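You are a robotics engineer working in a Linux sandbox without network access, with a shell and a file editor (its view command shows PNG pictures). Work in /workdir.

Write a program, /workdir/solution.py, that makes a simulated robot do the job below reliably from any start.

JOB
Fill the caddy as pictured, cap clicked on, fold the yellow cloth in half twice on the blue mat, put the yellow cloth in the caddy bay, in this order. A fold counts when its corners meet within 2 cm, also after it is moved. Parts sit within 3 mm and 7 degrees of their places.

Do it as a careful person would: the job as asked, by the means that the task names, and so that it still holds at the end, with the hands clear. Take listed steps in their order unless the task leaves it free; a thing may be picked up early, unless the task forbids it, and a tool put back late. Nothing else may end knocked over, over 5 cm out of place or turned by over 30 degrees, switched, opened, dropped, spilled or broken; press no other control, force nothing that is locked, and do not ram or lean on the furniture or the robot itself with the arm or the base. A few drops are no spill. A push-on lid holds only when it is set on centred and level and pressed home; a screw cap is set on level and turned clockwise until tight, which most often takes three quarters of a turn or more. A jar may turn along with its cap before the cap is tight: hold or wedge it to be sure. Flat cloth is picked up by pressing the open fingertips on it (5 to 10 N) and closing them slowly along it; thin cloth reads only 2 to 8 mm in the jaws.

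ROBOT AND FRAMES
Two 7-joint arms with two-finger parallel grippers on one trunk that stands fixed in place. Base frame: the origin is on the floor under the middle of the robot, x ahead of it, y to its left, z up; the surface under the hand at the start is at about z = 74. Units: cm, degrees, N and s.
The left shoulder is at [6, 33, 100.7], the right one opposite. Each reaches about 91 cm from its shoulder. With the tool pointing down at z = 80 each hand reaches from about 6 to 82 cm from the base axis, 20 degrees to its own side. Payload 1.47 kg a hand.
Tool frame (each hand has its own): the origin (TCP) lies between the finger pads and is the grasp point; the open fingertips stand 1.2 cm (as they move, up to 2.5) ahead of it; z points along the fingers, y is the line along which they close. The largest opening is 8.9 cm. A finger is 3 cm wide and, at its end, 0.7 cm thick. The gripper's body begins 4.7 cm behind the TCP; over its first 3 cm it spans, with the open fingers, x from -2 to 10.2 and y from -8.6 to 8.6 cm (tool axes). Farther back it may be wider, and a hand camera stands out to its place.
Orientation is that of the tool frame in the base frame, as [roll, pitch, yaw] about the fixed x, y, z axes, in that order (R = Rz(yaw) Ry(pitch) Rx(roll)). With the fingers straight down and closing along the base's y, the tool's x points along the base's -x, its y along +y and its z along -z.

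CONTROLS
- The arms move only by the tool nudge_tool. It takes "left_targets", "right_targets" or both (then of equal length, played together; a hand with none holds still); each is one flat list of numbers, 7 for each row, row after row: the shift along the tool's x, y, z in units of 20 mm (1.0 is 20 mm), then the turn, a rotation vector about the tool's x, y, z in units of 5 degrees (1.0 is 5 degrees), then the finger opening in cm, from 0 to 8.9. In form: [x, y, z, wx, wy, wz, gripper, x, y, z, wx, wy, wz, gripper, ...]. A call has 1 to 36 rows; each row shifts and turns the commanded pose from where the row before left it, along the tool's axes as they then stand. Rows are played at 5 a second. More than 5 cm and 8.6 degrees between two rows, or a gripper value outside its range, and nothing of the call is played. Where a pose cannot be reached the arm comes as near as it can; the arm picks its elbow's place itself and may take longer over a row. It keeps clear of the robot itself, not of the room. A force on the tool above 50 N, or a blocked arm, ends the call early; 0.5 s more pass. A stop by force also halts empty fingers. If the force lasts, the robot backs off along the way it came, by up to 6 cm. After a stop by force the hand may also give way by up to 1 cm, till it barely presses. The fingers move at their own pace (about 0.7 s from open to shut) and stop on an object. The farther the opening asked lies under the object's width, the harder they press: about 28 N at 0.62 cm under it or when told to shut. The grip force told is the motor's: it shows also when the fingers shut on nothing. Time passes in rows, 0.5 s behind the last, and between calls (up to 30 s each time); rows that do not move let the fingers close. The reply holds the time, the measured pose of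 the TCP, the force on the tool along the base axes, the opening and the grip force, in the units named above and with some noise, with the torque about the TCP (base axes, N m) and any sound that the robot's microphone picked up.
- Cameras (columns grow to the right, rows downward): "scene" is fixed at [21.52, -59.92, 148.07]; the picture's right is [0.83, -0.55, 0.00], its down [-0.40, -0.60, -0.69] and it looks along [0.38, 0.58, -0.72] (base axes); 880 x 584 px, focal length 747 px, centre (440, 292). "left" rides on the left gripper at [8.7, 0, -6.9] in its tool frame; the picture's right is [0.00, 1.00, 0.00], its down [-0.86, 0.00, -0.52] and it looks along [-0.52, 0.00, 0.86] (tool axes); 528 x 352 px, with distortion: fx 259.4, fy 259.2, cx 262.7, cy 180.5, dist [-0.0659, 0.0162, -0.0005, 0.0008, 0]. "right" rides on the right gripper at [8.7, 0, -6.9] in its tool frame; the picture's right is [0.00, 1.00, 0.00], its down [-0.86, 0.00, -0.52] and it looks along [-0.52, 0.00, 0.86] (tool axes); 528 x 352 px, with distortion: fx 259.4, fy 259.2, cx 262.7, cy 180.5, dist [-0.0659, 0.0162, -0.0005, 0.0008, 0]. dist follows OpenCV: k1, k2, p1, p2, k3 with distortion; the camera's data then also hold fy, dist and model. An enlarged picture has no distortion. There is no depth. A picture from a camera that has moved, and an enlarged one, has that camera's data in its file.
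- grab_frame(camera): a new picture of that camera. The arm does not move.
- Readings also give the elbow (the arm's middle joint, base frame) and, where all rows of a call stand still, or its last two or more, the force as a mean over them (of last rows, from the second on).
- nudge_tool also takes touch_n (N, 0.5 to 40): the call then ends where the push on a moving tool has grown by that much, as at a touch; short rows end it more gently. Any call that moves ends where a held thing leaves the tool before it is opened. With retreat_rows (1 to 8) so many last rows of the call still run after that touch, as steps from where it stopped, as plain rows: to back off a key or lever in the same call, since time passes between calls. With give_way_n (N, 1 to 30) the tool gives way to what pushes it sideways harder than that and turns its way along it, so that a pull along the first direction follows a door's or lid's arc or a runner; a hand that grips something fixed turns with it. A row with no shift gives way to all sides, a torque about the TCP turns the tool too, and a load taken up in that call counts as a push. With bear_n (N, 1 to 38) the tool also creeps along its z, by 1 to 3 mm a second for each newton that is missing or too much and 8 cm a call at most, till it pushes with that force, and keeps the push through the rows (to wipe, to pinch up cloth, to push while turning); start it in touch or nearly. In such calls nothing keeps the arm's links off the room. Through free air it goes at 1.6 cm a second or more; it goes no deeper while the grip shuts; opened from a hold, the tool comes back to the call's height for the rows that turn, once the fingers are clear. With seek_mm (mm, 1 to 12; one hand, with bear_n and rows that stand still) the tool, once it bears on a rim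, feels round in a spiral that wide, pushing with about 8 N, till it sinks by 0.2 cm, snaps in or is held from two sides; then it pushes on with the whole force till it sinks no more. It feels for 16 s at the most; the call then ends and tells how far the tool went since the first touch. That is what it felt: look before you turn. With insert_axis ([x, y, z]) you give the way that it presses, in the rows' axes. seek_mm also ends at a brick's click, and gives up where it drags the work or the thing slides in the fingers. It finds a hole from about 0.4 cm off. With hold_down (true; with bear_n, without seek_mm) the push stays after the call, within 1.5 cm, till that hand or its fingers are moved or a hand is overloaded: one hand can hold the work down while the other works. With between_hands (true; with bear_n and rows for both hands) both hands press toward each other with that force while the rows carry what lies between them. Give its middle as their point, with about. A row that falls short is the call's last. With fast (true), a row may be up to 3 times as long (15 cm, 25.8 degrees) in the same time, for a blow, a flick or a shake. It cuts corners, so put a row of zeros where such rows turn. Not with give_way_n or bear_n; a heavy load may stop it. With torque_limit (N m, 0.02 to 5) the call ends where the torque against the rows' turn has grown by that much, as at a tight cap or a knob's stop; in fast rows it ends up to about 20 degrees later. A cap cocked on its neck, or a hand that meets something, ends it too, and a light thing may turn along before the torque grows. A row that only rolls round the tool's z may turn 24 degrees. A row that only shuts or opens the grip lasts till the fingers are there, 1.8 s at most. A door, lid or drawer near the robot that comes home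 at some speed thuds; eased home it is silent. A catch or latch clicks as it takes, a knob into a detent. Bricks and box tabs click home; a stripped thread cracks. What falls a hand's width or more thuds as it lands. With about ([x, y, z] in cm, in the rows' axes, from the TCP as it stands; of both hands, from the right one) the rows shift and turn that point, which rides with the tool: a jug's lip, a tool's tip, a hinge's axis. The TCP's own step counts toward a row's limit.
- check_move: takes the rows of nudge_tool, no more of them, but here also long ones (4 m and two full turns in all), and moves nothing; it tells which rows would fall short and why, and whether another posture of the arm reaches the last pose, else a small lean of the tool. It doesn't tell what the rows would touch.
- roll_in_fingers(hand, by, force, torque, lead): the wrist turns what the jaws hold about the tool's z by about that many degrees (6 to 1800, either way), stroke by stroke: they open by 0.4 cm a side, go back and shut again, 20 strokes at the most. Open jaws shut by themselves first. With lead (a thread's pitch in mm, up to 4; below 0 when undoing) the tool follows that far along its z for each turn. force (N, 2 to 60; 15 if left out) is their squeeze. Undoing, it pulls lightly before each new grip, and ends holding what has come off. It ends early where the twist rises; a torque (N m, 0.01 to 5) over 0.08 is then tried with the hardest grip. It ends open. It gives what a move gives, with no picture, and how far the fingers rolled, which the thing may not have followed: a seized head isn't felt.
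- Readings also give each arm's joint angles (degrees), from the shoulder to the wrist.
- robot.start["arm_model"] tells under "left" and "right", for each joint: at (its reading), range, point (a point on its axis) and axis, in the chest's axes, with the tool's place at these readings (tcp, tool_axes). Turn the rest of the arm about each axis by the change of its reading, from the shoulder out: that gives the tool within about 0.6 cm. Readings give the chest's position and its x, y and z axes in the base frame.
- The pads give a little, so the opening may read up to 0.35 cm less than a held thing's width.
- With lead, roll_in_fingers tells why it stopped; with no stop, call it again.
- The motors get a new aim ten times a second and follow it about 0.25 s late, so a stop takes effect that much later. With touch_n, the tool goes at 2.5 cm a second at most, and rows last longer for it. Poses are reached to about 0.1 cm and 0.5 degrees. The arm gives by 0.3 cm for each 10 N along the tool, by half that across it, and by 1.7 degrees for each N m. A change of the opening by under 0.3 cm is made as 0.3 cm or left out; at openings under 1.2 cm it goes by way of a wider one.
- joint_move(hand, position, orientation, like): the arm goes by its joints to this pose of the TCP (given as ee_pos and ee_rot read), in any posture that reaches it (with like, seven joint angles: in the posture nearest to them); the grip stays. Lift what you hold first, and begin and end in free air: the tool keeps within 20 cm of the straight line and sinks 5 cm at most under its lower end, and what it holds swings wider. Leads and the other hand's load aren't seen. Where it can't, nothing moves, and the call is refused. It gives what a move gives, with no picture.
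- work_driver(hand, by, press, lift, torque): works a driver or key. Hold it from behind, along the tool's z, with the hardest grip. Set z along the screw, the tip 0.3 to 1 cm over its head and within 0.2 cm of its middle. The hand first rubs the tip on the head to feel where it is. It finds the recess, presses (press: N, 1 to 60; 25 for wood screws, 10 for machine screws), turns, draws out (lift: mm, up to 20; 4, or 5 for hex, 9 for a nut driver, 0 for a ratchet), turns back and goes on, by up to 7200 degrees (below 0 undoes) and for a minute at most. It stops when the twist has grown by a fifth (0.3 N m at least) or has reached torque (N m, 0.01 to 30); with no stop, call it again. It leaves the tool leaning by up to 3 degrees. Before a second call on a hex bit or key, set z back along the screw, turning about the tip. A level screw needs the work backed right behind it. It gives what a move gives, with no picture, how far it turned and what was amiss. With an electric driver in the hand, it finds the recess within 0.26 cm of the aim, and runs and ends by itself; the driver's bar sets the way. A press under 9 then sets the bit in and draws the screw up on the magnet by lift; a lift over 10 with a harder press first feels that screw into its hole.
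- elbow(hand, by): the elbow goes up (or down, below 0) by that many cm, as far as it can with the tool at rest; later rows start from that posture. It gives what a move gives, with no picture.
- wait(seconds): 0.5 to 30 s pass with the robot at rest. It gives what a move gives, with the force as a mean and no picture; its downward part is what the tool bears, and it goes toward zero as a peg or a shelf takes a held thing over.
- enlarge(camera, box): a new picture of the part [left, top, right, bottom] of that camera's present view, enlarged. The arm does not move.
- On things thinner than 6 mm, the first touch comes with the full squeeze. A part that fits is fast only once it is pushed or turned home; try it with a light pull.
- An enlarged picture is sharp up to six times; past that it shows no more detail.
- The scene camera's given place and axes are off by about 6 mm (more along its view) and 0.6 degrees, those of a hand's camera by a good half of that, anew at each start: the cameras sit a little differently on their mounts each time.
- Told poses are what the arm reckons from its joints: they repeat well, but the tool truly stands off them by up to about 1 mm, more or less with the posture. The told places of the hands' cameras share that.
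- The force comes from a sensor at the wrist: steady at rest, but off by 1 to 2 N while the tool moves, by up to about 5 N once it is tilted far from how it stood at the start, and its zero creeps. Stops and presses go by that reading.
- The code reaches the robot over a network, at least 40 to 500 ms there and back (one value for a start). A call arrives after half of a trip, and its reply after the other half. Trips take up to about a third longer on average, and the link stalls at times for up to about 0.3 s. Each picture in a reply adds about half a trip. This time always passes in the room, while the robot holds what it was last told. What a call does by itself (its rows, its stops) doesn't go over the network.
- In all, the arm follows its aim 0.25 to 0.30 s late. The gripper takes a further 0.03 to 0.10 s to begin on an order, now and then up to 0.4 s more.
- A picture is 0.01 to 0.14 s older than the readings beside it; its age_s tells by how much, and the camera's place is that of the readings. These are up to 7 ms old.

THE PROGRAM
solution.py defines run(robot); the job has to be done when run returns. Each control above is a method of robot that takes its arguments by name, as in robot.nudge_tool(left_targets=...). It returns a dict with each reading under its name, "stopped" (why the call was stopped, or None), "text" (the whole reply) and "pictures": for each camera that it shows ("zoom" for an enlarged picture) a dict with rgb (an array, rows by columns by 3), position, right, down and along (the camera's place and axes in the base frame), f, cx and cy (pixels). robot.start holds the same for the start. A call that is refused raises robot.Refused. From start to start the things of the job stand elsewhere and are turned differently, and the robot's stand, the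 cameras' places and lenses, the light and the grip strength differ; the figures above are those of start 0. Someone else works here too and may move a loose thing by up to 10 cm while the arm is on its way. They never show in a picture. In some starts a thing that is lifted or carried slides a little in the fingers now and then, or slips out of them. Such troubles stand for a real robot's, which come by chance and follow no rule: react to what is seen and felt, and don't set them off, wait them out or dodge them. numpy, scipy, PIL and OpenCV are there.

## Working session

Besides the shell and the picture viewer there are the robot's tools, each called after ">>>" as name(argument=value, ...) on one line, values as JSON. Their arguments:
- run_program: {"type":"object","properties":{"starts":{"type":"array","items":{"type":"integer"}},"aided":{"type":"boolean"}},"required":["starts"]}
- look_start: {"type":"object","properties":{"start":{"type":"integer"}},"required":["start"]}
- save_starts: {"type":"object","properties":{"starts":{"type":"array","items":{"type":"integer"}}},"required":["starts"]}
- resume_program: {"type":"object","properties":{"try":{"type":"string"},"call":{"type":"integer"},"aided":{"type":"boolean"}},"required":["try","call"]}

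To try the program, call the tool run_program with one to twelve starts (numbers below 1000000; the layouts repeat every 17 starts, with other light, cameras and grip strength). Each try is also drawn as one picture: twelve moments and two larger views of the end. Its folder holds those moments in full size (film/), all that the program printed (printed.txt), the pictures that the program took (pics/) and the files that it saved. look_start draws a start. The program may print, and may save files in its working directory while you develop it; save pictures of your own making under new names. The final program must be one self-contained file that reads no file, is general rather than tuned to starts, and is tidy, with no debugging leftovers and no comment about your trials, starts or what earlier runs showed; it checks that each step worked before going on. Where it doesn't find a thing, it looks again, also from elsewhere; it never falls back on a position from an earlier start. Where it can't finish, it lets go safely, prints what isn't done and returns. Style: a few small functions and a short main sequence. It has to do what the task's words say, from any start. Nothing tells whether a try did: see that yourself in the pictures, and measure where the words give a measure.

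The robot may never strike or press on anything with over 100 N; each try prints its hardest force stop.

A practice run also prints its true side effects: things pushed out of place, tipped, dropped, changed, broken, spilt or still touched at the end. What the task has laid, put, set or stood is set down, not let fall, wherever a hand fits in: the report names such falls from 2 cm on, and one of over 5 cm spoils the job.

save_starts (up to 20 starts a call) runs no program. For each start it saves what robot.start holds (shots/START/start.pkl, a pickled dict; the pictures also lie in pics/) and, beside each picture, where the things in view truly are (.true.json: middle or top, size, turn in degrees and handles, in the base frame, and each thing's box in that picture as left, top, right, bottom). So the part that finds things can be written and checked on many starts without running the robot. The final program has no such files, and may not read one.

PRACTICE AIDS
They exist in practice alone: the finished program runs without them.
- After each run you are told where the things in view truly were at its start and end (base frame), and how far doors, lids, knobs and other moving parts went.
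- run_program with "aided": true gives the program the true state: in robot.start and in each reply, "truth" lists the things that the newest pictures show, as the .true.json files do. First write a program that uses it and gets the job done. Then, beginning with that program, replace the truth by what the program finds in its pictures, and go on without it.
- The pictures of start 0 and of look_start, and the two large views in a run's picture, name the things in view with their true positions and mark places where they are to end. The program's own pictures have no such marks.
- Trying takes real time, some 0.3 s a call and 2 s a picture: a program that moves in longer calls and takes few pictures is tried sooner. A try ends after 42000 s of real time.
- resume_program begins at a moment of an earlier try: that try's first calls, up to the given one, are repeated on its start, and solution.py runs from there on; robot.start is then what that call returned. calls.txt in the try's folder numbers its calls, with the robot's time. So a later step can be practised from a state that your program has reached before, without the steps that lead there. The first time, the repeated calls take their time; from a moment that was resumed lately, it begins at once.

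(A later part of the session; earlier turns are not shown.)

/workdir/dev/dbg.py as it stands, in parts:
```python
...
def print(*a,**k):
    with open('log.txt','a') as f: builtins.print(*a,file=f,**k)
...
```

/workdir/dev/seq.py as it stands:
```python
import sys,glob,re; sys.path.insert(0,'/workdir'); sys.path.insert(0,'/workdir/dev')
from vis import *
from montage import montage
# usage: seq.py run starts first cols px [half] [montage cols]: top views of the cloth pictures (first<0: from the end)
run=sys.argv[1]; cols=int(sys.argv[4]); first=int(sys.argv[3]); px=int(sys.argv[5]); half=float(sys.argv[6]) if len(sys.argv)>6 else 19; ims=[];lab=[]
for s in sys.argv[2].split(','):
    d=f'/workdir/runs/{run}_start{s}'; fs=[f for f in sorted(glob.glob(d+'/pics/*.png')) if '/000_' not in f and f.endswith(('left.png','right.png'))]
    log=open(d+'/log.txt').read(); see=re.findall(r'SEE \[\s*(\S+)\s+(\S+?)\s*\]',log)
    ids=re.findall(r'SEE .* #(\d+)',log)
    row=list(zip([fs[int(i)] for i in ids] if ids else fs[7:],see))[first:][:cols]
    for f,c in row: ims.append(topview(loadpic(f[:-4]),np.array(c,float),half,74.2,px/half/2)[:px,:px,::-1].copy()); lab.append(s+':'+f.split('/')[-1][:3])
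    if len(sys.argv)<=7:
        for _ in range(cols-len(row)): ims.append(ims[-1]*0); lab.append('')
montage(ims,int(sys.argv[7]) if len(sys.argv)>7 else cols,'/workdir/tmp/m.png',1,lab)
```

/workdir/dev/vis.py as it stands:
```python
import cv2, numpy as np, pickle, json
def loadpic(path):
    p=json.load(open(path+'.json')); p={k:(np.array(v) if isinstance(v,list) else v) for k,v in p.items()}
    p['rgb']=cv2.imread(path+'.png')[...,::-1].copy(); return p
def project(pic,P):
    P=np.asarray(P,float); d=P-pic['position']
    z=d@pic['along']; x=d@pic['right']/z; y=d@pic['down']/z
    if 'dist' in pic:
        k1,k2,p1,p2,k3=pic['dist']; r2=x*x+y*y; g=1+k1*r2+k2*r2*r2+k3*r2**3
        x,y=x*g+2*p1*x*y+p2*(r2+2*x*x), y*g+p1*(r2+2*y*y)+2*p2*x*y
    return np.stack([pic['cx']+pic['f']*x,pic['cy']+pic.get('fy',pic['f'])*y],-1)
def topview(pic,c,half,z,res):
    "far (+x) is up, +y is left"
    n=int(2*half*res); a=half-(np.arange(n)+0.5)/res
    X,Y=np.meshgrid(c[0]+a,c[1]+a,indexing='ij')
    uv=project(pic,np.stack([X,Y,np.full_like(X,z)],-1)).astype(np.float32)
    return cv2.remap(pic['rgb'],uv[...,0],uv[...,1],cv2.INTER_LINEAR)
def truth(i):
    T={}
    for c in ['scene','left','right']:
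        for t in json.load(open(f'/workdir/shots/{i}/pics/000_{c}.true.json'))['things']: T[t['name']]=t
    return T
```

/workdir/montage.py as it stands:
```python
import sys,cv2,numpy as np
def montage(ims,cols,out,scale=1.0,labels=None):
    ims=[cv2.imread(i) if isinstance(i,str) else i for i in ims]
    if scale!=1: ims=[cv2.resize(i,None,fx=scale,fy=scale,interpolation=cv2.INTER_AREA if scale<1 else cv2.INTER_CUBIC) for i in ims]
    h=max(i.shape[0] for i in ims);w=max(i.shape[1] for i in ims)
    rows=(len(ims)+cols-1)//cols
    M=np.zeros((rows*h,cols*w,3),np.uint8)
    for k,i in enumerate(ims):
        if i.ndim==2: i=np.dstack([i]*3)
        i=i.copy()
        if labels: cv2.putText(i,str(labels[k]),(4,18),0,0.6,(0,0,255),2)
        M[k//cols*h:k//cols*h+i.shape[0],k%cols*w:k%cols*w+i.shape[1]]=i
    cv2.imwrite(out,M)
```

View /workdir/runs/041_start0/film.png

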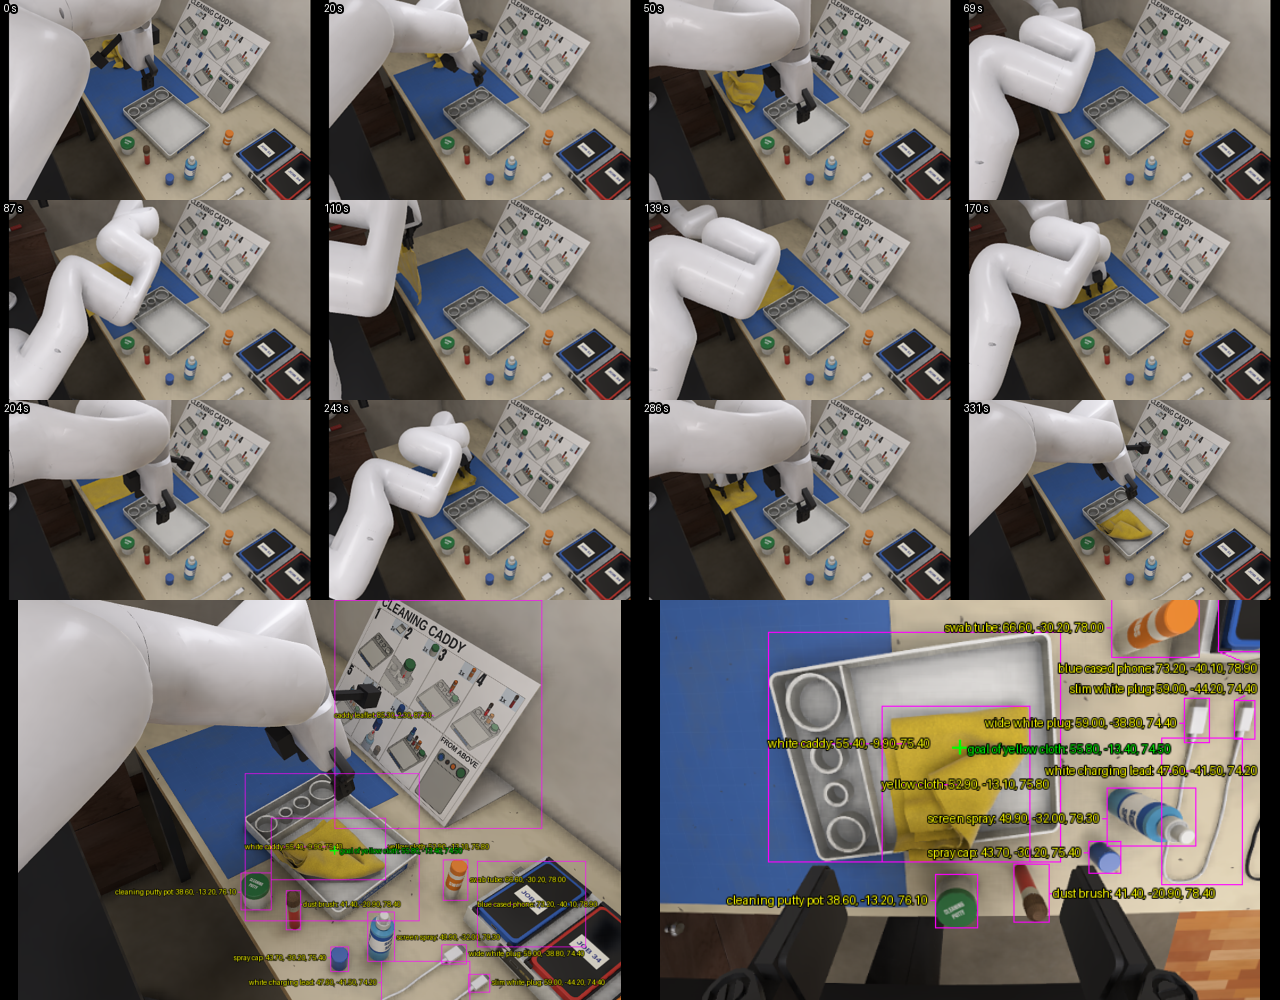

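```bash
cd /workdir; python3 dev/f2.py 041; for d in runs/041_start*; do echo $d; grep -E "^LAYOUT|^END|UPSET" $d/log.txt | cut -c1-160; tail -5 $d/log.txt | cut -c1-220; done
```

```text
_start0 edge 34.7 tilt 45 y ['15.']
   EDGE    near -2.0,9.3,-1.0 -1.5,9.7,-0.8 far 26.8,9.6 27.6,9.7  
   under   near -2.4,9.6,1.2 -1.7,9.8,0.7 far 26.8,9.6 27.6,9.7  
   gripped near -2.1,9.6,2.2 -1.5,9.8,1.5 far 26.8,9.6 27.6,9.7 ('0.29', '3') 
   freed   near -0.2,9.6,5.4 -0.5,10.7,3.7 far 26.8,9.6 27.6,9.7 ('0.29', '2') 
   placed  near 12.3,9.6,7.4 11.2,9.9,6.6 far 26.8,9.6 27.6,9.7 ('0.29', '-0') [12.   7.4  0.1]
   placed  near 19.1,9.5,7.5 17.8,10.0,6.6 far 26.8,9.7 27.6,9.7 ('0.29', '-0') [19.   7.4  1.1]
   placed  near 26.3,9.8,4.2 25.4,10.1,3.2 far 28.0,9.4 28.7,9.4 ('0.29', '3') [25.3  3.8 15.8]
   SEE     near 30.8,9.1,0.5 29.1,9.1,0.7 far 28.0,9.1 28.7,9.2  
_start1 edge 29.7 tilt 45 y ['14.']
   EDGE    near -2.5,7.0,-0.5 -1.8,7.6,-0.7 far 26.6,7.1 27.4,7.6  
   under   near -2.5,7.1,1.0 -1.9,7.6,0.6 far 26.6,7.1 27.4,7.6  
   gripped near -2.2,7.1,2.0 -1.7,7.6,1.2 far 26.6,7.1 27.4,7.6 ('0.29', '-0') 
   freed   near -1.5,8.0,4.1 -1.0,8.6,3.3 far 26.6,7.1 27.4,7.6 ('0.29', '-1') 
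   placed  near 13.8,7.4,6.9 12.8,7.7,6.3 far 26.6,7.1 27.4,7.6 ('0.29', '0') [12.   7.4  0.3]
   placed  near 21.2,7.5,6.6 20.1,7.7,6.2 far 26.6,7.1 27.4,7.6 ('0.29', '0') [19.1  7.5 -5.2]
   placed  near 28.1,7.5,3.5 27.1,8.0,3.2 far 27.6,7.3 28.0,7.6 ('0.32', '4') [26.   3.6  3. ]
   SEE     near 29.5,7.3,0.2 28.4,7.6,0.6 far 27.6,7.2 28.0,7.6  
_start2 edge 39.6 tilt 45 y ['7.']
   EDGE    near -2.2,2.6,-0.5 -1.2,3.0,-0.4 far 26.9,2.7 27.9,3.1  
   under   near -1.9,2.8,2.2 -1.1,3.0,1.4 far 26.9,2.7 27.9,3.1  
   gripped near -1.3,2.7,3.0 -0.8,3.0,1.8 far 26.9,2.7 27.9,3.1 ('0.28', '1') 
   freed   near 0.9,2.8,6.1 0.9,3.1,4.7 far 26.9,2.7 27.9,3.1 ('0.28', '1') 
   placed  near 12.7,2.8,7.1 11.8,3.1,6.0 far 26.9,2.7 27.9,3.1 ('0.28', '-0') [12.   7.4  0.1]
   placed  near 20.1,2.9,7.0 18.8,3.1,6.1 far 26.9,2.7 27.9,3.1 ('0.28', '-1') [19.3  7.4 -5. ]
   placed  near 27.5,3.0,3.2 26.4,3.2,2.2 far 27.4,2.7 28.3,3.1 ('0.28', '2') [26.4  3.7 -5.8]
   SEE     near 28.9,2.8,0.3 27.5,2.9,0.8 far 27.4,2.7 28.3,3.1  
_start3 edge 24.7 tilt 30 y ['8.']
   EDGE    near -1.8,2.7,-0.8 -1.9,3.1,-1.6 far 27.0,2.8 27.2,2.5  
_start4 edge 39.7 tilt 45 y ['15.', '4.']
   EDGE    near -2.0,3.1,-0.9 -1.8,3.4,-1.6 far 26.8,2.9 26.9,2.5  
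   under   near -1.8,3.6,2.5 -1.8,3.7,2.3 far 26.8,2.9 27.0,2.5  
   gripped near -1.4,3.6,2.9 -1.3,3.6,2.7 far 26.8,2.9 27.0,2.5 ('0.29', '0') 
   freed   near 0.6,3.6,5.9 0.7,3.6,5.7 far 26.8,2.9 27.0,2.5 ('0.29', '0') 
   placed  near 12.0,3.6,10.2 11.9,3.6,10.2 far 26.8,2.9 27.0,2.5 ('0.29', '0') [12.  10.3  0.2]
   placed  near 19.3,3.6,8.3 19.2,3.7,8.3 far 26.9,2.9 27.0,2.5 ('0.29', '0') [19.2  8.3 -5. ]
   placed  near 25.9,3.5,3.4 25.8,3.6,3.4 far 27.3,2.9 27.4,2.4 ('0.29', '1') [25.8  3.6  1.7]
   SEE     near 29.0,3.3,0.4 28.7,3.5,0.8 far 27.3,2.9 27.5,2.5  
_start7 edge 34.9 tilt 45 y ['7.']
   EDGE    near -2.0,2.4,-0.3 -2.1,2.5,-1.0 far 27.0,2.9 27.2,2.6  
   under   near -2.0,2.7,1.7 -2.3,2.6,1.6 far 27.0,2.9 27.2,2.6  
   gripped near -1.7,2.8,2.2 -2.3,2.8,2.0 far 27.0,2.9 27.2,2.6 ('0.29', '0') 
   freed   near 0.1,2.9,5.1 -1.3,4.1,3.9 far 27.0,2.9 27.2,2.6 ('0.29', '-0') 
   placed  near 12.3,3.0,8.8 10.0,3.3,9.0 far 27.0,2.9 27.2,2.6 ('0.29', '0') [11.9  9.4  0.1]
   placed  near 19.6,2.8,7.9 17.3,3.2,8.3 far 27.0,2.9 27.2,2.6 ('0.29', '0') [19.3  8.5 -4.8]
   placed  near 27.4,3.4,3.1 24.2,3.4,3.5 far 27.8,3.0 28.1,2.7 ('0.29', '3') [25.9  3.7  1.8]
   SEE     near 28.8,2.7,0.6 28.8,2.6,0.7 far 27.8,3.0 28.1,2.7  
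_start8 edge 49.6 tilt 45 y ['8.']
   EDGE    near -2.0,2.9,-0.9 -1.5,3.1,-0.7 far 26.8,3.0 27.6,3.2  
   under   near -2.1,3.0,1.5 -1.6,3.1,0.8 far 26.8,3.0 27.6,3.2  
   gripped near -1.6,3.0,2.2 -1.4,3.2,1.3 far 26.8,3.0 27.6,3.2 ('0.29', '-0') 
   freed   near 0.9,3.2,6.0 0.6,3.3,4.7 far 26.8,3.0 27.6,3.2 ('0.29', '-0') 
   placed  near 12.6,3.1,5.8 11.6,3.1,5.1 far 26.8,3.0 27.6,3.2 ('0.29', '-0') [12.   6.3 -0.1]
   placed  near 19.4,3.1,5.9 18.2,3.2,5.2 far 26.8,3.0 27.6,3.2 ('0.29', '0') [19.   6.5  0.1]
   placed  near 26.8,3.4,3.5 26.7,3.4,3.1 far 28.2,3.1 28.6,3.3 ('0.29', '3') [25.6  3.8 15.1]
   SEE     near 29.3,3.0,0.3 28.6,3.0,0.8 far 28.1,3.0 28.6,3.3  
start11 edge 49.7 tilt 45 y ['15.', '4.']
   EDGE    near -2.2,2.8,-0.8 -1.8,3.3,-1.4 far 27.1,2.9 27.1,3.0  
   under   near -1.9,3.2,2.5 -1.6,3.4,2.1 far 27.1,2.9 27.1,3.0  
   gripped near -1.5,3.1,3.0 -1.2,3.3,2.5 far 27.1,2.9 27.1,3.0 ('0.29', '1') 
   freed   near 0.6,3.1,6.0 0.9,3.3,5.6 far 27.1,2.9 27.1,3.0 ('0.29', '0') 
   placed  near 11.9,3.1,10.2 11.8,3.3,9.8 far 27.1,2.9 27.1,3.0 ('0.29', '0') [12.  10.4  0.4]
   placed  near 18.7,3.1,8.2 18.7,3.4,7.8 far 27.1,2.9 27.1,3.0 ('0.29', '0') [18.7  8.4  8.6]
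   placed  near 24.9,3.2,3.4 25.0,3.4,3.0 far 29.6,3.8 29.5,3.8 ('0.29', '2') [24.9  3.5 24.6]
   SEE     near 31.9,4.2,0.3 30.2,3.4,1.0 far 29.8,3.6 29.7,3.6  
start14 edge 49.7 tilt 45 y ['8.']
   EDGE    near -1.9,2.8,-1.0 -1.9,3.4,-2.1 far 26.6,2.7 26.9,2.7  
   under   near -2.3,3.6,0.6 -2.9,4.3,1.1 far 26.6,2.7 26.9,2.7  
   gripped near -2.3,3.2,2.3 -2.7,4.4,2.2 far 26.6,2.7 26.9,2.7 ('0.33', '0') 
   freed   near -0.8,3.5,5.2 -1.5,5.5,4.3 far 26.6,2.7 26.9,2.7 ('0.33', '0') 
   placed  near 12.0,3.1,12.6 10.1,4.5,12.5 far 26.6,2.7 26.9,2.7 ('0.33', '-0') [11.9 12.4  0.2]
   placed  near 19.2,3.0,9.0 17.7,4.1,8.9 far 26.6,2.7 26.9,2.7 ('0.33', '-0') [19.1  8.6  0.3]
   placed  near 26.5,3.5,4.6 23.1,4.7,3.3 far 27.5,2.5 27.9,2.6 ('0.33', '4') [25.3  3.8 14.9]
   SEE     near 30.3,3.0,0.5 30.1,3.5,0.9 far 27.5,2.6 28.0,2.6  
start16 edge 39.7 tilt 30 y ['18.']
   EDGE    near -1.9,12.8,-1.0 -2.1,13.0,-1.7 far 26.7,13.1 27.0,12.6  
   under   near -2.3,14.4,0.5 -2.6,14.2,-0.3 far 26.6,13.0 26.8,12.6  
   gripped near -2.6,14.3,2.5 -3.0,15.0,0.2 far 26.1,13.0 26.3,12.6 ('0.99', '0') 
   freed   near -1.2,14.8,5.3 -1.3,15.3,3.2 far 26.1,13.0 26.3,12.6 ('0.99', '-0') 
   placed  near 10.4,13.8,8.1 9.1,14.0,6.4 far 26.1,13.0 26.3,12.6 ('0.99', '0') [12.   7.4 -0.2]
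   placed  near 17.4,14.1,7.9 16.2,14.1,6.5 far 26.1,13.1 26.3,12.6 ('0.99', '0') [19.2  7.4 -4.8]
   placed  near 26.9,13.6,4.8 24.0,13.5,3.6 far 26.4,13.1 26.7,12.6 ('0.97', '1') [ 26.4   3.6 -14.1]
   SEE     near 31.0,13.0,0.3 30.5,12.9,0.5 far 26.8,13.2 27.1,12.7  
runs/041_start0
LAYOUT 0 {'zoom': 1, 'rounds': 7, 'lax': 1, 'off': 1.5, 'h': 5, 'setback': 2.5} edge 34.72499999999997
  freed r w1.31 f28 Fz3 |35.0,12.4,5.6 34.8,11.9,6.7 35.0,10.2,6.3 34.8,13.0,5.7| gap 2.8/2.9
  hanging r w1.12 f26 Fz-0 |41.2,12.4,29.6 41.5,11.9,31.2 41.3,10.1,30.4 41.1,12.8,30.3| gap 2.7/2.7
  over r w0.48 f8 Fz-0 [ 61.43 -10.18  93.1  -82.2    0.13  -0.18] |61.4,-6.8,18.5 59.5,-6.3,19.8 58.6,-5.0,18.9 60.6,-7.2,19.0| gap 3.3/3.4
  laid r w0.45 f28 Fz4 [ 49.37 -11.76  78.13 -82.44  21.81   2.9 ] |49.3,-8.4,3.9 46.8,-8.6,4.0 45.9,-7.9,2.8 48.4,-8.9,4.0| gap 3.4/3.6
  SEE [ 51.53 -13.45] area 179 w 14.83 d 16.42 full 0.736 turn 2.9 |47.1,-8.3,2.0 44.5,-8.3,3.9 45.3,-6.5,3.1 46.4,-8.8,2.9| gap 2.6/3.2 330.7 22:11
runs/041_start1
LAYOUT 1 {'zoom': 1, 'rounds': 7, 'lax': 1, 'off': 0, 'h': 5, 'setback': 1} edge 29.724999999999973
UPSET the cloth is not in the fingers
  freed r w0.43 f18 Fz-0 |29.2,9.2,5.0 30.1,9.9,6.3 29.3,11.0,4.3 29.8,10.8,5.4| gap 1.8/2.4
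  hanging r w0.43 f18 Fz-0 |36.0,9.1,30.5 37.0,10.2,30.7 35.8,10.8,29.7 36.1,11.0,30.3| gap 1.9/1.9
  over r w0.43 f17 Fz0 [ 57.44 -10.37  93.18  85.5    0.08  -0.21] |56.0,-16.8,19.2 57.3,-15.9,19.5 56.1,-15.2,18.5 56.4,-15.0,19.0| gap 1.8/1.9
  laid r w0.43 f18 Fz1 [45.31 -9.46 78.34 85.08 21.83 -1.78] |43.1,-15.5,3.6 44.6,-15.0,4.5 44.2,-14.3,3.3 44.1,-14.0,3.8| gap 1.8/1.8
  SEE [49.02 -8.65] area 227 w 15.47 d 15.38 full 0.953 turn -4.4 |41.6,-15.7,1.6 42.0,-14.8,2.3 41.5,-13.7,2.6 41.6,-13.8,2.7| gap 2.0/2.2 355.2 22:14
runs/041_start11
LAYOUT 11 {'zoom': 1, 'rounds': 7, 'lax': 1, 'two': 1, 'h': 8} edge 49.67499999999997
UPSET the cloth is not in the fingers
  freed r w0.40 f28 Fz0 |51.4,3.7,4.2 51.1,1.7,4.3 49.4,7.0,6.9 51.4,3.8,4.0| gap 5.6/6.1
  hanging r w0.35 f28 Fz0 |56.3,3.6,28.2 56.5,1.7,28.5 56.2,7.0,31.5 56.2,3.7,27.9| gap 5.3/6.1
  over r w0.35 f27 Fz0 [ 76.16 -30.82  92.92  89.77  10.4    0.26] |76.2,-34.5,16.8 76.3,-36.4,17.0 76.0,-31.2,20.1 76.2,-34.4,16.4| gap 5.2/6.1
  laid r w0.35 f28 Fz1 [ 64.52 -30.68  78.18  90.12  21.9   -0.06] |64.7,-34.3,2.1 64.5,-36.2,2.1 64.2,-31.0,5.3 64.7,-34.1,1.8| gap 5.2/6.1
  SEE [ 69.91 -28.57] area 236 w 16.31 d 16.46 full 0.880 turn -5.2 |63.2,-34.3,0.7 63.5,-36.3,0.8 61.2,-31.1,0.7 63.2,-34.3,0.5| gap 5.7/5.7 443.3 22:20
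runs/041_start14
LAYOUT 14 {'zoom': 1, 'rounds': 7, 'lax': 1, 'off': 1.5, 'h': 10, 'setback': 1} edge 49.67499999999997
  freed r w0.36 f28 Fz-0 |51.5,5.5,4.4 51.2,3.3,3.8 51.6,4.3,4.8 51.5,6.0,4.1| gap 2.7/2.7
  hanging r w0.33 f28 Fz-1 |56.6,5.5,28.2 56.7,3.2,27.6 57.1,4.3,28.2 56.4,6.0,27.8| gap 2.8/2.8
  over r w0.33 f28 Fz-0 [ 76.15 -19.27  92.78  90.11  13.8   -0.07] |76.6,-23.8,16.6 76.6,-26.1,16.0 77.0,-25.0,16.6 76.5,-23.3,16.3| gap 2.8/2.8
  laid r w0.33 f28 Fz0 [ 64.61 -19.32  78.16  89.86  22.1    0.15] |64.9,-23.7,2.3 65.3,-26.1,1.5 65.3,-25.0,2.2 64.9,-23.1,1.8| gap 3.0/3.0
  SEE [ 71.01 -18.43] area 225 w 15.63 d 15.59 full 0.923 turn -2.5 |62.8,-23.6,0.7 64.4,-26.1,0.7 64.2,-24.9,1.4 62.8,-23.2,0.5| gap 3.3/3.3 294.3 22:07
runs/041_start16
LAYOUT 16 {'zoom': 1, 'rounds': 7, 'lax': 1, 'off': 1.5, 'h': 5, 'setback': 2.5} edge 39.674999999999976
  freed r w0.44 f18 Fz-0 |40.1,17.9,5.8 39.2,14.3,4.9 40.4,14.5,6.7 40.3,18.2,5.5| gap 4.1/4.1
  hanging r w0.44 f19 Fz-1 |46.1,17.9,30.2 45.6,14.1,30.0 47.3,14.7,30.9 46.1,18.3,29.9| gap 4.2/4.2
  over r w0.44 f19 Fz-0 [ 72.28  -7.11  93.13 -90.9   13.2   -0.21] |72.4,-5.5,19.0 71.9,-1.2,18.9 69.9,-2.7,18.7 72.6,-6.0,18.7| gap 4.9/4.9
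  laid r w0.44 f19 Fz1 [ 60.65  -6.99  78.17 -91.08  22.29  -0.52] |60.8,-5.4,4.0 61.8,-1.2,4.2 58.3,-2.6,3.2 61.0,-5.8,3.8| gap 4.7/4.7
  SEE [63.2  -8.73] area 238 w 16.77 d 15.51 full 0.915 turn 1.6 |57.0,-5.8,3.6 56.6,-1.3,3.3 56.3,-1.7,3.4 58.0,-5.6,2.9| gap 4.5/4.5 301.0 22:08
runs/041_start2
LAYOUT 2 {'zoom': 1, 'rounds': 7, 'lax': 1, 'off': 2.5, 'h': 5, 'setback': 2.5} edge 39.574999999999974
  freed r w0.39 f28 Fz-1 |39.2,4.4,5.4 39.6,5.6,6.5 39.8,4.9,5.0 39.7,5.8,5.7| gap 1.5/1.7
  hanging r w0.39 f28 Fz-0 |45.5,4.3,30.7 46.5,5.6,31.1 45.6,4.8,29.9 45.9,5.7,30.6| gap 1.6/1.7
  over r w0.39 f28 Fz-0 [ 72.22 -21.29  92.83   0.02   3.2    0.7 ] |67.2,-20.6,18.8 68.5,-21.3,19.2 68.1,-20.7,18.0 68.9,-20.9,18.7| gap 1.7/1.7
  laid r w0.39 f28 Fz2 [ 72.26 -33.34  78.13  -0.4    0.15  22.1 ] |67.2,-33.2,4.5 68.6,-33.6,4.6 68.0,-32.6,3.8 68.9,-33.0,4.3| gap 1.7/1.7
  SEE [ 73.72 -30.15] area 172 w 16.20 d 13.55 full 0.786 turn -1.7 |67.1,-36.5,2.1 68.6,-36.8,3.0 68.1,-35.6,1.8 69.0,-36.3,2.3| gap 1.9/1.9 406.7 22:16
runs/041_start3
LAYOUT 3 {'zoom': 1, 'rounds': 7, 'lax': 1, 'off': 1.5, 'h': 7, 'setback': 2.5} edge 24.674999999999976
END stopped in row 9 (right hand): the arm was blocked (arm near the robot's body); the commanded pose is now the measured one
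   !! None right hand would fall short: row 7 (row 7: the arm would meet the robot's body; short by 1.3 cm and 0.0 degrees; another posture of the arm reaches th
   !! None right hand would fall short: row 7 (row 7: the arm would meet the robot's body; short by 0.6 cm and 0.0 degrees; another posture of the arm reaches th
EDGE {'right': Grip(y=8.34999942779541, yaw=90, splay=0)} 30 |51.9,2.5,0.5 22.9,2.7,-0.8 22.8,3.1,-1.6 51.7,2.8,0.2| gap 29.1/29.2
   !! 202.0 stopped in row 9 (right hand): the arm was blocked (arm near the robot's body); the commanded pose is now the 
END stopped in row 9 (right hand): the arm was blocked (arm near the robot's body); the commanded pose is now the measured one
runs/041_start4
LAYOUT 4 {'zoom': 1, 'rounds': 7, 'lax': 1, 'two': 1, 'h': 8} edge 39.72499999999997
  freed r w0.43 f28 Fz-1 |39.4,6.2,5.7 39.8,4.7,5.0 40.8,4.9,6.2 39.8,6.7,5.3| gap 2.1/2.2
  hanging r w0.43 f27 Fz-0 |46.1,6.2,30.7 46.2,4.5,29.8 48.1,5.0,30.0 46.1,6.6,30.2| gap 2.6/2.6
  over r w0.43 f28 Fz0 [ 65.89 -34.05  92.84   6.7   -0.22   0.18] |62.4,-34.1,19.2 60.7,-34.8,18.2 61.3,-35.8,18.5 62.9,-33.9,18.7| gap 2.5/2.5
  laid r w0.43 f28 Fz2 [ 64.73 -22.16  78.23   6.66   2.79 -22.13] |61.3,-21.8,4.3 59.6,-22.1,3.3 59.9,-23.1,4.1 61.8,-21.9,3.8| gap 2.2/2.3
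  SEE [ 67.32 -26.32] area 223 w 15.58 d 15.12 full 0.948 turn 6.0 |60.6,-19.2,0.8 59.2,-20.5,0.8 59.6,-20.6,1.0 60.9,-19.2,0.5| gap 2.1/2.2 322.4 22:09
runs/041_start5
LAYOUT 5 {'zoom': 1, 'rounds': 7, 'lax': 1, 'off': 0, 'h': 7, 'setback': 3.5} edge 39.67499999999997
UPSET stopped in row 9 (right hand): the held thing left the tool; the commanded pose is now the measured one
UPSET a hand fell short
END stopped in row 7 (right hand): the force on the tool passed its limit at 61 N (the readings are from after the stop) (hand on the other arm); the commanded 
   !! 120.4 left hand out of reach, approached as far as the arm can: row 15 (row 15: the arm would meet the other arm; short by 1.0 cm and 4.0 degrees)
UPSET a hand fell short
   !! 122.7 left hand out of reach, approached as far as the arm can: row 1 (row 1: the arm would meet the other arm; short by 1.8 cm and 0.0 degrees)
   !! 124.6 stopped in row 7 (right hand): the force on the tool passed its limit at 61 N (the readings are from after the
END stopped in row 7 (right hand): the force on the tool passed its limit at 61 N (the readings are from after the stop) (hand on the other arm); the commanded pose is now the measured one
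runs/041_start7
LAYOUT 7 {'zoom': 1, 'rounds': 7, 'lax': 1, 'off': 2.5, 'h': 7, 'setback': 1} edge 34.87499999999997
  freed r w0.40 f28 Fz-0 |34.8,5.3,5.0 34.7,4.8,5.1 35.4,4.6,6.2 34.4,6.2,3.9| gap 1.9/3.0
  hanging r w0.40 f28 Fz-0 |41.9,5.2,30.2 43.6,4.8,30.1 44.8,5.5,30.2 40.8,5.7,29.8| gap 4.0/4.0
  over r w0.40 f28 Fz-0 [ 60.11 -18.07  92.97   0.1   -0.     0.  ] |54.5,-18.0,18.8 53.7,-19.6,18.4 54.3,-20.7,18.7 54.9,-17.0,18.2| gap 3.7/3.8
  laid r w0.40 f28 Fz3 [ 60.31 -30.09  78.28   0.28  -0.21  22.1 ] |55.0,-30.9,3.9 55.3,-33.0,2.9 55.5,-33.3,3.0 55.1,-29.2,4.0| gap 4.1/4.2
  SEE [ 61.24 -27.  ] area 210 w 15.26 d 14.62 full 0.940 turn -4.0 |54.5,-33.1,2.0 53.7,-33.4,2.1 53.9,-33.5,2.2 54.7,-32.2,1.3| gap 1.6/1.8 282.4 22:06
runs/041_start8
LAYOUT 8 {'zoom': 1, 'rounds': 7, 'lax': 1, 'off': 1.5, 'h': 4, 'setback': 2.5} edge 49.574999999999974
UPSET stopped in row 3 (left hand): the held thing left the tool; the commanded pose is now the measured one
  freed r w0.36 f28 Fz-2 |51.2,4.5,3.8 51.3,4.7,5.1 51.2,3.6,4.5 51.0,4.9,4.1| gap 1.3/1.4
  hanging r w0.36 f28 Fz-1 |55.3,4.6,27.7 56.6,4.7,29.0 56.4,3.6,28.7 55.8,4.8,28.4| gap 1.5/1.8
  over r w0.33 f28 Fz-1 [ 78.8  -15.78  92.94  97.74  22.15   3.32] |78.8,-19.6,16.2 80.1,-19.4,17.6 80.1,-20.5,17.3 79.5,-19.4,16.9| gap 1.6/1.9
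  laid r w0.33 f28 Fz-1 [ 67.62 -17.35  78.5   97.86  21.57   3.18] |68.2,-21.3,1.2 68.9,-21.0,3.2 68.6,-22.1,2.6 68.0,-20.8,2.1| gap 1.4/2.1
  SEE [ 73.65 -15.6 ] area 198 w 13.53 d 15.84 full 0.922 turn 6.5 |67.6,-21.5,0.6 67.0,-21.3,1.5 67.2,-22.3,1.0 67.0,-21.2,0.6| gap 1.1/1.2 367.9 22:11
runs/041_start9
LAYOUT 9 {'zoom': 1, 'rounds': 7, 'lax': 1, 'off': 1.5, 'h': 5, 'setback': 3.5} edge 29.624999999999975
UPSET stopped in row 21 (right hand): the force on the tool passed its limit at 54 N (the readings are from after the stop); the commanded pose is now the measu
END the cloth is not folded
SPREAD 180 (Pinch(spot=array([57.61, 35.  ]), yaw=69.91061599691855, lean=array([0., 0.])), Pinch(spot=array([60.88,  7.82]), yaw=40.35715666497245, lean=array([0., 0.]))) (90, 0) 27.377902505385407
  pinched l w0.30 f28 Fz8 r w0.84 f25 Fz7 [array([70.1 , -0.32,  0.01]), array([40.2 ,  0.31,  0.26])] |57.2,37.5,0.1 45.5,16.2,0.3 61.0,7.9,0.5 50.9,21.0,0.2| gap 29.8/29.8
  freed l w0.30 f28 Fz-0 r w0.57 f18 Fz0
  taut 28.56 |34.0,38.6,27.2 35.8,19.9,11.1 34.8,7.2,28.3 40.7,19.7,15.0| gap 31.4/31.4
END the cloth is not folded
```

```bash
cd /workdir; cat > dev/f1.py <<'E'
import re,sys,glob,numpy as np
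np.set_printoptions(precision=1,suppress=True,linewidth=220)
def own(l):
    m=re.search(r'\|([^|]*)\| gap',l); return np.array([p.split(',') for p in m.group(1).split()],float)
def sh(c):
    o=np.argsort(c[:,0]); n,f=o[:2],o[2:]
    # layer pairs: near corner a and far corner b are neighbours
    a=n[0]; b=[k for k in f if (k-a)%2==1][0]; a2=n[1]; b2=[k for k in f if k!=b][0]
    return a,b,a2,b2
for run in sys.argv[1:]:
  for d in sorted(glob.glob(f'/workdir/runs/{run}_start*'),key=lambda d:int(d.split('start')[1])):
    try: L=open(d+'/log.txt').read().split('\n')
    except: continue
    for i,l in enumerate(L):
        if not l.startswith('FOLD1'): continue
        try:
            s0=[x for x in L[:i] if x.startswith('  SEE')][-1]; nxt=[x for x in L[i:i+10] if x.startswith('  SEE')][0]
            hg=[x for x in L[i:i+10] if x.startswith('  hangs')][0]; pn=[x for x in L[i:i+10] if x.startswith('  pinched')][0]
            c0=own(s0); c=own(nxt); h=own(hg)
        except Exception as e: continue
        near0=np.argsort(c0[:,0])[:2]; far0=np.argsort(c0[:,0])[2:]
        S=lambda c:(c[near0,0].mean()-c[far0,0].mean())
        o=np.argsort(c[:,0]); dy=[ (c[[k for k in e if k in near0][0],1]-c[[k for k in e if k in far0][0],1]) if len([k for k in e if k in near0])==1 else np.nan for e in (o[:2],o[2:])]
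        yaws=re.findall(r'yaw=(\S+?),',l); sp=re.findall(r'array\(\[\s*(\d+\.\d*)\s*,\s*(-?\d+\.\d*)\s*\]\), yaw',l)
        skew=c0[near0,1].mean()-c0[far0,1].mean()
        print(d[-11:],'shear hang %.1f end %.1f dy'%(S(h),S(c)),np.array(dy),'d %s w %s'%re.search(r'w (\S+) d (\S+)',nxt).groups()[::-1],'| before',re.search(r'w \S+ d \S+ full \S+ turn \S+',s0).group(0),'skew %.1f'%skew,'yaws',np.array(yaws,float),'order',near0,re.findall(r'w\d\.\d+ f\d+',pn))
E
python3 dev/f1.py 035 036 037 038 039 040 041
```

```text
/041_start0 shear hang 0.9 end 0.7 dy [0.3 0.1] d 30.01 w 14.61 | before w 29.80 d 24.98 full 0.965 turn -0.9 skew 0.9 yaws [88.4 86.4] order [1 0] ['w0.29 f5', 'w0.29 f8']
/041_start1 shear hang 0.8 end 0.6 dy [0.6 0.6] d 30.18 w 14.61 | before w 29.70 d 26.49 full 0.971 turn -0.0 skew 0.5 yaws [89.6 88.7] order [2 1] ['w0.23 f28', 'w0.23 f27']
/041_start2 shear hang 1.2 end 0.9 dy [0.3 0.3] d 30.21 w 14.64 | before w 29.66 d 26.50 full 0.975 turn 0.7 skew 0.3 yaws [90.6 89.1] order [2 1] ['w0.31 f5', 'w0.28 f6']
/041_start3 shear hang -0.3 end -0.4 dy [0.3 0.3] d 30.09 w 14.70 | before w 29.80 d 26.50 full 0.965 turn 0.0 skew -0.8 yaws [91.2 89.3] order [3 2] ['w0.29 f6', 'w0.29 f8']
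/041_start4 shear hang -0.4 end -0.1 dy [0.4 0.4] d 30.03 w 14.60 | before w 29.72 d 26.49 full 0.975 turn 0.3 skew -0.7 yaws [91.7 91.2] order [3 2] ['w0.29 f9', 'w0.29 f8']
/041_start7 shear hang -0.3 end -0.3 dy [0.2 0.3] d 30.11 w 14.54 | before w 30.04 d 26.57 full 0.967 turn -1.2 skew -0.4 yaws [90.4 90. ] order [2 3] ['w0.29 f6', 'w0.32 f4']
/041_start8 shear hang 0.9 end 0.7 dy [0.2 0.2] d 30.20 w 14.90 | before w 29.95 d 25.15 full 0.965 turn 3.6 skew -0.8 yaws [93.3 92. ] order [0 1] ['w0.33 f4', 'w0.23 f10']
041_start11 shear hang -0.1 end 0.0 dy [0.5 0.1] d 30.00 w 14.68 | before w 30.18 d 25.00 full 0.961 turn 0.0 skew -0.2 yaws [91.6 90.6] order [3 2] ['w0.29 f9', 'w0.29 f11']
041_start14 shear hang -0.5 end -0.6 dy [ 0.5 -0.1] d 29.88 w 14.46 | before w 29.68 d 26.22 full 0.971 turn 0.9 skew -1.0 yaws [92.1 91.4] order [3 2] ['w0.23 f28', 'w0.23 f28']
041_start16 shear hang -0.3 end -0.4 dy [0.2 0.4] d 29.96 w 14.63 | before w 30.10 d 26.30 full 0.961 turn 0.0 skew -1.0 yaws [91.7 92.1] order [3 2] ['w0.23 f24', 'w0.28 f6']
```

```bash
cd /workdir; cat >> dev/f1.py <<'E'
        ext=(c[[1,3],0].ptp() if hasattr(c[:,0],'ptp') else np.ptp(c[[1,3],0]))-np.ptp(c[[0,2],0])
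        ring=np.array([np.linalg.norm(c0[k,:2]-c0[(k+1)%4,:2]) for k in range(4)])
        print('       diag13-diag02 after %.1f before %.1f'%(ext,np.linalg.norm(c0[1,:2]-c0[3,:2])-np.linalg.norm(c0[0,:2]-c0[2,:2])),'sides',ring, 'layer lengths %.1f %.1f'%(np.ptp(c[near0,0]),np.ptp(c[far0,0])))
E
python3 dev/f1.py 038 039 040 041 | cut -c1-150; grep -h "FOLD1" -l runs/0{35,36,37,38,39,40}*/log.txt | wc -l
```

```text
/041_start0 shear hang 0.9 end 0.7 dy [0.3 0.1] d 30.01 w 14.61 | before w 29.80 d 24.98 full 0.965 turn -0.9 skew 0.9 yaws [88.4 86.4] order [1 0] ['
       diag13-diag02 after -1.4 before -1.3 sides [29.1 21.1 28.7 21. ] layer lengths 29.4 29.2
/041_start1 shear hang 0.8 end 0.6 dy [0.6 0.6] d 30.18 w 14.61 | before w 29.70 d 26.49 full 0.971 turn -0.0 skew 0.5 yaws [89.6 88.7] order [2 1] ['
       diag13-diag02 after -1.3 before -1.3 sides [23.9 29.2 23.3 29. ] layer lengths 29.4 29.1
/041_start2 shear hang 1.2 end 0.9 dy [0.3 0.3] d 30.21 w 14.64 | before w 29.66 d 26.50 full 0.975 turn 0.7 skew 0.3 yaws [90.6 89.1] order [2 1] ['w
       diag13-diag02 after -1.8 before -1.3 sides [23.8 29.1 23.6 29.1] layer lengths 29.2 29.2
/041_start3 shear hang -0.3 end -0.4 dy [0.3 0.3] d 30.09 w 14.70 | before w 29.80 d 26.50 full 0.965 turn 0.0 skew -0.8 yaws [91.2 89.3] order [3 2] 
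       diag13-diag02 after -0.7 before -1.2 sides [29.  23.4 29.3 23.6] layer lengths 29.5 29.2
/041_start4 shear hang -0.4 end -0.1 dy [0.4 0.4] d 30.03 w 14.60 | before w 29.72 d 26.49 full 0.975 turn 0.3 skew -0.7 yaws [91.7 91.2] order [3 2] 
       diag13-diag02 after -0.3 before -0.9 sides [29.  23.7 29.2 23.6] layer lengths 29.4 29.3
/041_start7 shear hang -0.3 end -0.3 dy [0.2 0.3] d 30.11 w 14.54 | before w 30.04 d 26.57 full 0.967 turn -1.2 skew -0.4 yaws [90.4 90. ] order [2 3]
       diag13-diag02 after -0.6 before -1.3 sides [29.2 23.8 29.4 23.7] layer lengths 29.5 29.3
/041_start8 shear hang 0.9 end 0.7 dy [0.2 0.2] d 30.20 w 14.90 | before w 29.95 d 25.15 full 0.965 turn 3.6 skew -0.8 yaws [93.3 92. ] order [0 1] ['
       diag13-diag02 after -1.4 before -0.8 sides [29.1 21.6 28.9 21.9] layer lengths 29.3 29.1
041_start11 shear hang -0.1 end 0.0 dy [0.5 0.1] d 30.00 w 14.68 | before w 30.18 d 25.00 full 0.961 turn 0.0 skew -0.2 yaws [91.6 90.6] order [3 2] [
       diag13-diag02 after 0.1 before -0.2 sides [29.2 21.8 29.3 21.7] layer lengths 29.6 29.5
041_start14 shear hang -0.5 end -0.6 dy [ 0.5 -0.1] d 29.88 w 14.46 | before w 29.68 d 26.22 full 0.971 turn 0.9 skew -1.0 yaws [92.1 91.4] order [3 2
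       diag13-diag02 after -1.1 before -0.9 sides [29.  23.5 29.3 23.8] layer lengths 29.5 29.2
041_start16 shear hang -0.3 end -0.4 dy [0.2 0.4] d 29.96 w 14.63 | before w 30.10 d 26.30 full 0.961 turn 0.0 skew -1.0 yaws [91.7 92.1] order [3 2] 
       diag13-diag02 after -0.7 before -1.4 sides [28.8 23.8 29.4 23.6] layer lengths 29.6 29.3
22
```

```bash
cd /workdir; cut -c1-260 runs/041_start9/log.txt | tail -42; python3 dev/seq.py 041 9,5,1,8 0 7 200 22
```

```text
  SEE [41.78 22.91] area 272 w 28.39 d 15.98 full 0.601 turn 5.3 |43.4,35.2,1.5 37.6,33.5,0.2 35.2,7.8,0.2 49.9,25.9,0.5| gap 28.6/28.6 60.8 21:45
SPREAD -60 (Pinch(spot=array([47.06, 25.97]), yaw=69.25160763115552, lean=array([0., 0.])), Pinch(spot=array([36.17, 10.67]), yaw=11.318530386826568, lean=array([0., 0.]))) (90, 90) 18.7719190804338
  pinched l w0.30 f4 Fz7 r w0.34 f5 Fz7 [array([69.3 , -0.15,  0.16]), array([11.3 ,  0.06,  0.22])] |43.1,35.2,1.5 37.3,33.1,0.3 35.3,7.7,0.2 48.7,26.4,0.2| gap 28.6/28.6
  freed l w0.30 f3 Fz0 r w0.30 f4 Fz-0
  taut 19.24 |37.6,34.3,3.4 36.8,12.8,1.5 37.3,9.2,26.8 36.0,33.2,27.3| gap 25.1/34.3
  park left [-30.1, -32.4, 4.6, 134.5, 2.6, 77.5, -27.1] 90.5
  SEE [45.77 21.73] area 651 w 26.63 d 28.45 full 0.859 turn -4.3 |32.5,36.3,0.1 37.2,12.4,0.2 56.2,15.6,0.2 60.9,32.2,0.2| gap 31.5/31.5 95.1 21:49
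SPREAD 180 (Pinch(spot=array([35.03, 34.61]), yaw=88.07925740679545, lean=array([0., 0.])), Pinch(spot=array([36.81, 11.07]), yaw=126.87250680306367, lean=array([0., 0.]))) (90, 90) 23.607204080727893
  pinched l w0.34 f3 Fz5 r w0.46 f9 Fz9 [array([88.3 , -0.2 , -0.09]), array([126.7 ,   0.34,  -0.12])] |34.0,36.3,0.1 36.5,12.0,0.2 55.5,15.9,0.2 60.0,32.7,0.3| gap 31.3/31.3
  freed l w0.23 f28 Fz-0 r w0.46 f8 Fz-0
  taut 23.52 |33.9,35.6,27.4 35.0,11.0,28.4 31.1,6.6,8.4 34.0,29.4,4.6| gap 29.1/34.8
  park left [-46.4, -33.1, 17.1, 133.4, 9.5, 78.8, -34.1] 124.9
  SEE [47.97 19.16] area 581 w 29.34 d 24.22 full 0.817 turn 7.7 |55.3,35.0,0.3 57.3,10.7,0.4 37.7,3.7,1.3 34.2,29.2,0.2| gap 35.9/35.9 130.6 21:53
SPREAD 180 (Pinch(spot=array([37.02, 28.5 ]), yaw=97.8423367597188, lean=array([0., 0.])), Pinch(spot=array([40.38,  4.6 ]), yaw=86.34775621717142, lean=array([0., 0.]))) (90, 90) 24.135394524216586
  pinched l w0.27 f8 Fz5 r w0.30 f8 Fz8 [array([98.  , -0.07, -0.21]), array([86.5 ,  0.4 , -0.02])] |54.0,35.0,0.3 56.3,10.8,0.5 40.3,2.9,0.5 35.9,29.3,0.2| gap 34.9/34.9
  freed l w0.27 f8 Fz-0 r w0.27 f6 Fz-0
  taut 25.719999999999995 |36.0,37.7,3.4 34.4,10.0,4.2 35.0,7.0,28.8 34.0,36.3,27.5| gap 30.7/39.9
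  park left [-35.7, -32.5, 8.9, 134.1, 5.1, 77.9, -29.7] 159.4
  SEE [45.69 23.03] area 746 w 29.37 d 26.74 full 0.949 turn -6.2 |33.8,39.3,0.1 32.2,10.7,1.1 55.9,7.0,1.0 55.4,35.4,0.3| gap 39.1/39.1 164.1 21:56
SPREAD 180 (Pinch(spot=array([36.39, 37.68]), yaw=84.91446648835053, lean=array([0., 0.])), Pinch(spot=array([56.54,  9.8 ]), yaw=164.1525693500234, lean=array([0., 0.]))) (90, 90) 34.40413166087985
  pinched l w0.30 f5 Fz7 r w0.27 f8 Fz9 [array([85.  , -0.19,  0.12]), array([164.2 ,   0.19,  -0.05])] |35.5,39.2,0.0 33.0,10.7,1.1 56.2,9.3,0.3 53.8,34.3,0.4| gap 36.4/36.4
  freed l w0.27 f4 Fz0 r w0.27 f7 Fz-0
  taut 28.649999999999995 |34.7,38.0,27.0 29.8,21.9,8.3 34.7,8.3,27.1 38.4,22.5,9.3| gap 29.7/29.7
  park left [-52.1, -34.4, 21.0, 133.6, 12.5, 79.2, -37.0] 195.5
  SEE [48.29 21.55] area 366 w 33.60 d 20.58 full 0.530 turn 0.2 |56.4,38.8,0.1 37.8,22.3,1.1 53.9,8.6,0.7 46.6,26.2,0.2| gap 30.3/30.3 201.6 21:59
SPREAD 180 (Pinch(spot=array([54.04, 34.75]), yaw=47.5882762159673, lean=array([0., 0.])), Pinch(spot=array([53.58,  6.93]), yaw=138.87261375352023, lean=array([0., 0.]))) (90, 90) 27.824347068370283
   !! 207.1 stopped in row 21 (right hand): the force on the tool passed its limit at 54 N (the readings are from after th
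UPSET stopped in row 21 (right hand): the force on the tool passed its limit at 54 N (the readings are from after the stop); the commanded pose is now the measured one
  park left [-21.8, -31.3, -1.8, 133.5, -1.0, 78.0, -22.9] 213.7
  SEE [48.37 22.1 ] area 376 w 34.37 d 20.72 full 0.528 turn -1.6 |57.9,39.5,0.1 37.9,22.1,1.1 53.0,8.3,0.3 46.5,26.1,0.2| gap 31.6/31.6 220.0 22:00
SPREAD 180 (Pinch(spot=array([57.4 , 35.71]), yaw=32.121407974645734, lean=array([0., 0.])), Pinch(spot=array([56.12,  9.32]), yaw=-124.09898812916246, lean=array([0., 0.]))) (90, 90) 26.41517690526837
  pinched l w0.42 f28 Fz8 r w0.46 f28 Fz7 [array([31.7 ,  0.16, -0.26]), array([-124.1 ,    0.28,    0.41])] |58.4,38.5,0.1 38.8,21.4,1.1 55.3,7.9,0.5 46.4,25.6,0.2| gap 30.8/30.8
  freed l w0.34 f28 Fz-0 r w0.42 f28 Fz-0
  taut 27.23 |33.3,38.2,27.4 35.9,19.9,12.4 35.1,10.3,28.7 39.4,20.3,15.0| gap 28.0/28.0
  park left [-18.2, -32.1, -4.7, 134.3, -2.5, 77.5, -22.0] 251.7
  SEE [52.71 20.57] area 246 w 33.22 d 15.56 full 0.477 turn 10.5 |55.5,38.2,0.1 45.1,17.1,0.2 60.4,7.9,1.2 50.7,21.2,0.2| gap 30.7/30.7 256.3 22:04
  SEE [53.08 20.23] area 255 w 33.00 d 16.42 full 0.470 turn 14.1 |55.5,38.2,0.1 45.1,17.1,0.2 60.4,7.9,1.2 50.7,21.2,0.2| gap 30.7/30.7 257.7 22:04
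SPREAD 180 (Pinch(spot=array([57.61, 35.  ]), yaw=69.91061599691855, lean=array([0., 0.])), Pinch(spot=array([60.88,  7.82]), yaw=40.35715666497245, lean=array([0., 0.]))) (90, 0) 27.377902505385407
  pinched l w0.30 f28 Fz8 r w0.84 f25 Fz7 [array([70.1 , -0.32,  0.01]), array([40.2 ,  0.31,  0.26])] |57.2,37.5,0.1 45.5,16.2,0.3 61.0,7.9,0.5 50.9,21.0,0.2| gap 29.8/29.8
  freed l w0.30 f28 Fz-0 r w0.57 f18 Fz0
  taut 28.56 |34.0,38.6,27.2 35.8,19.9,11.1 34.8,7.2,28.3 40.7,19.7,15.0| gap 31.4/31.4
END the cloth is not folded
```

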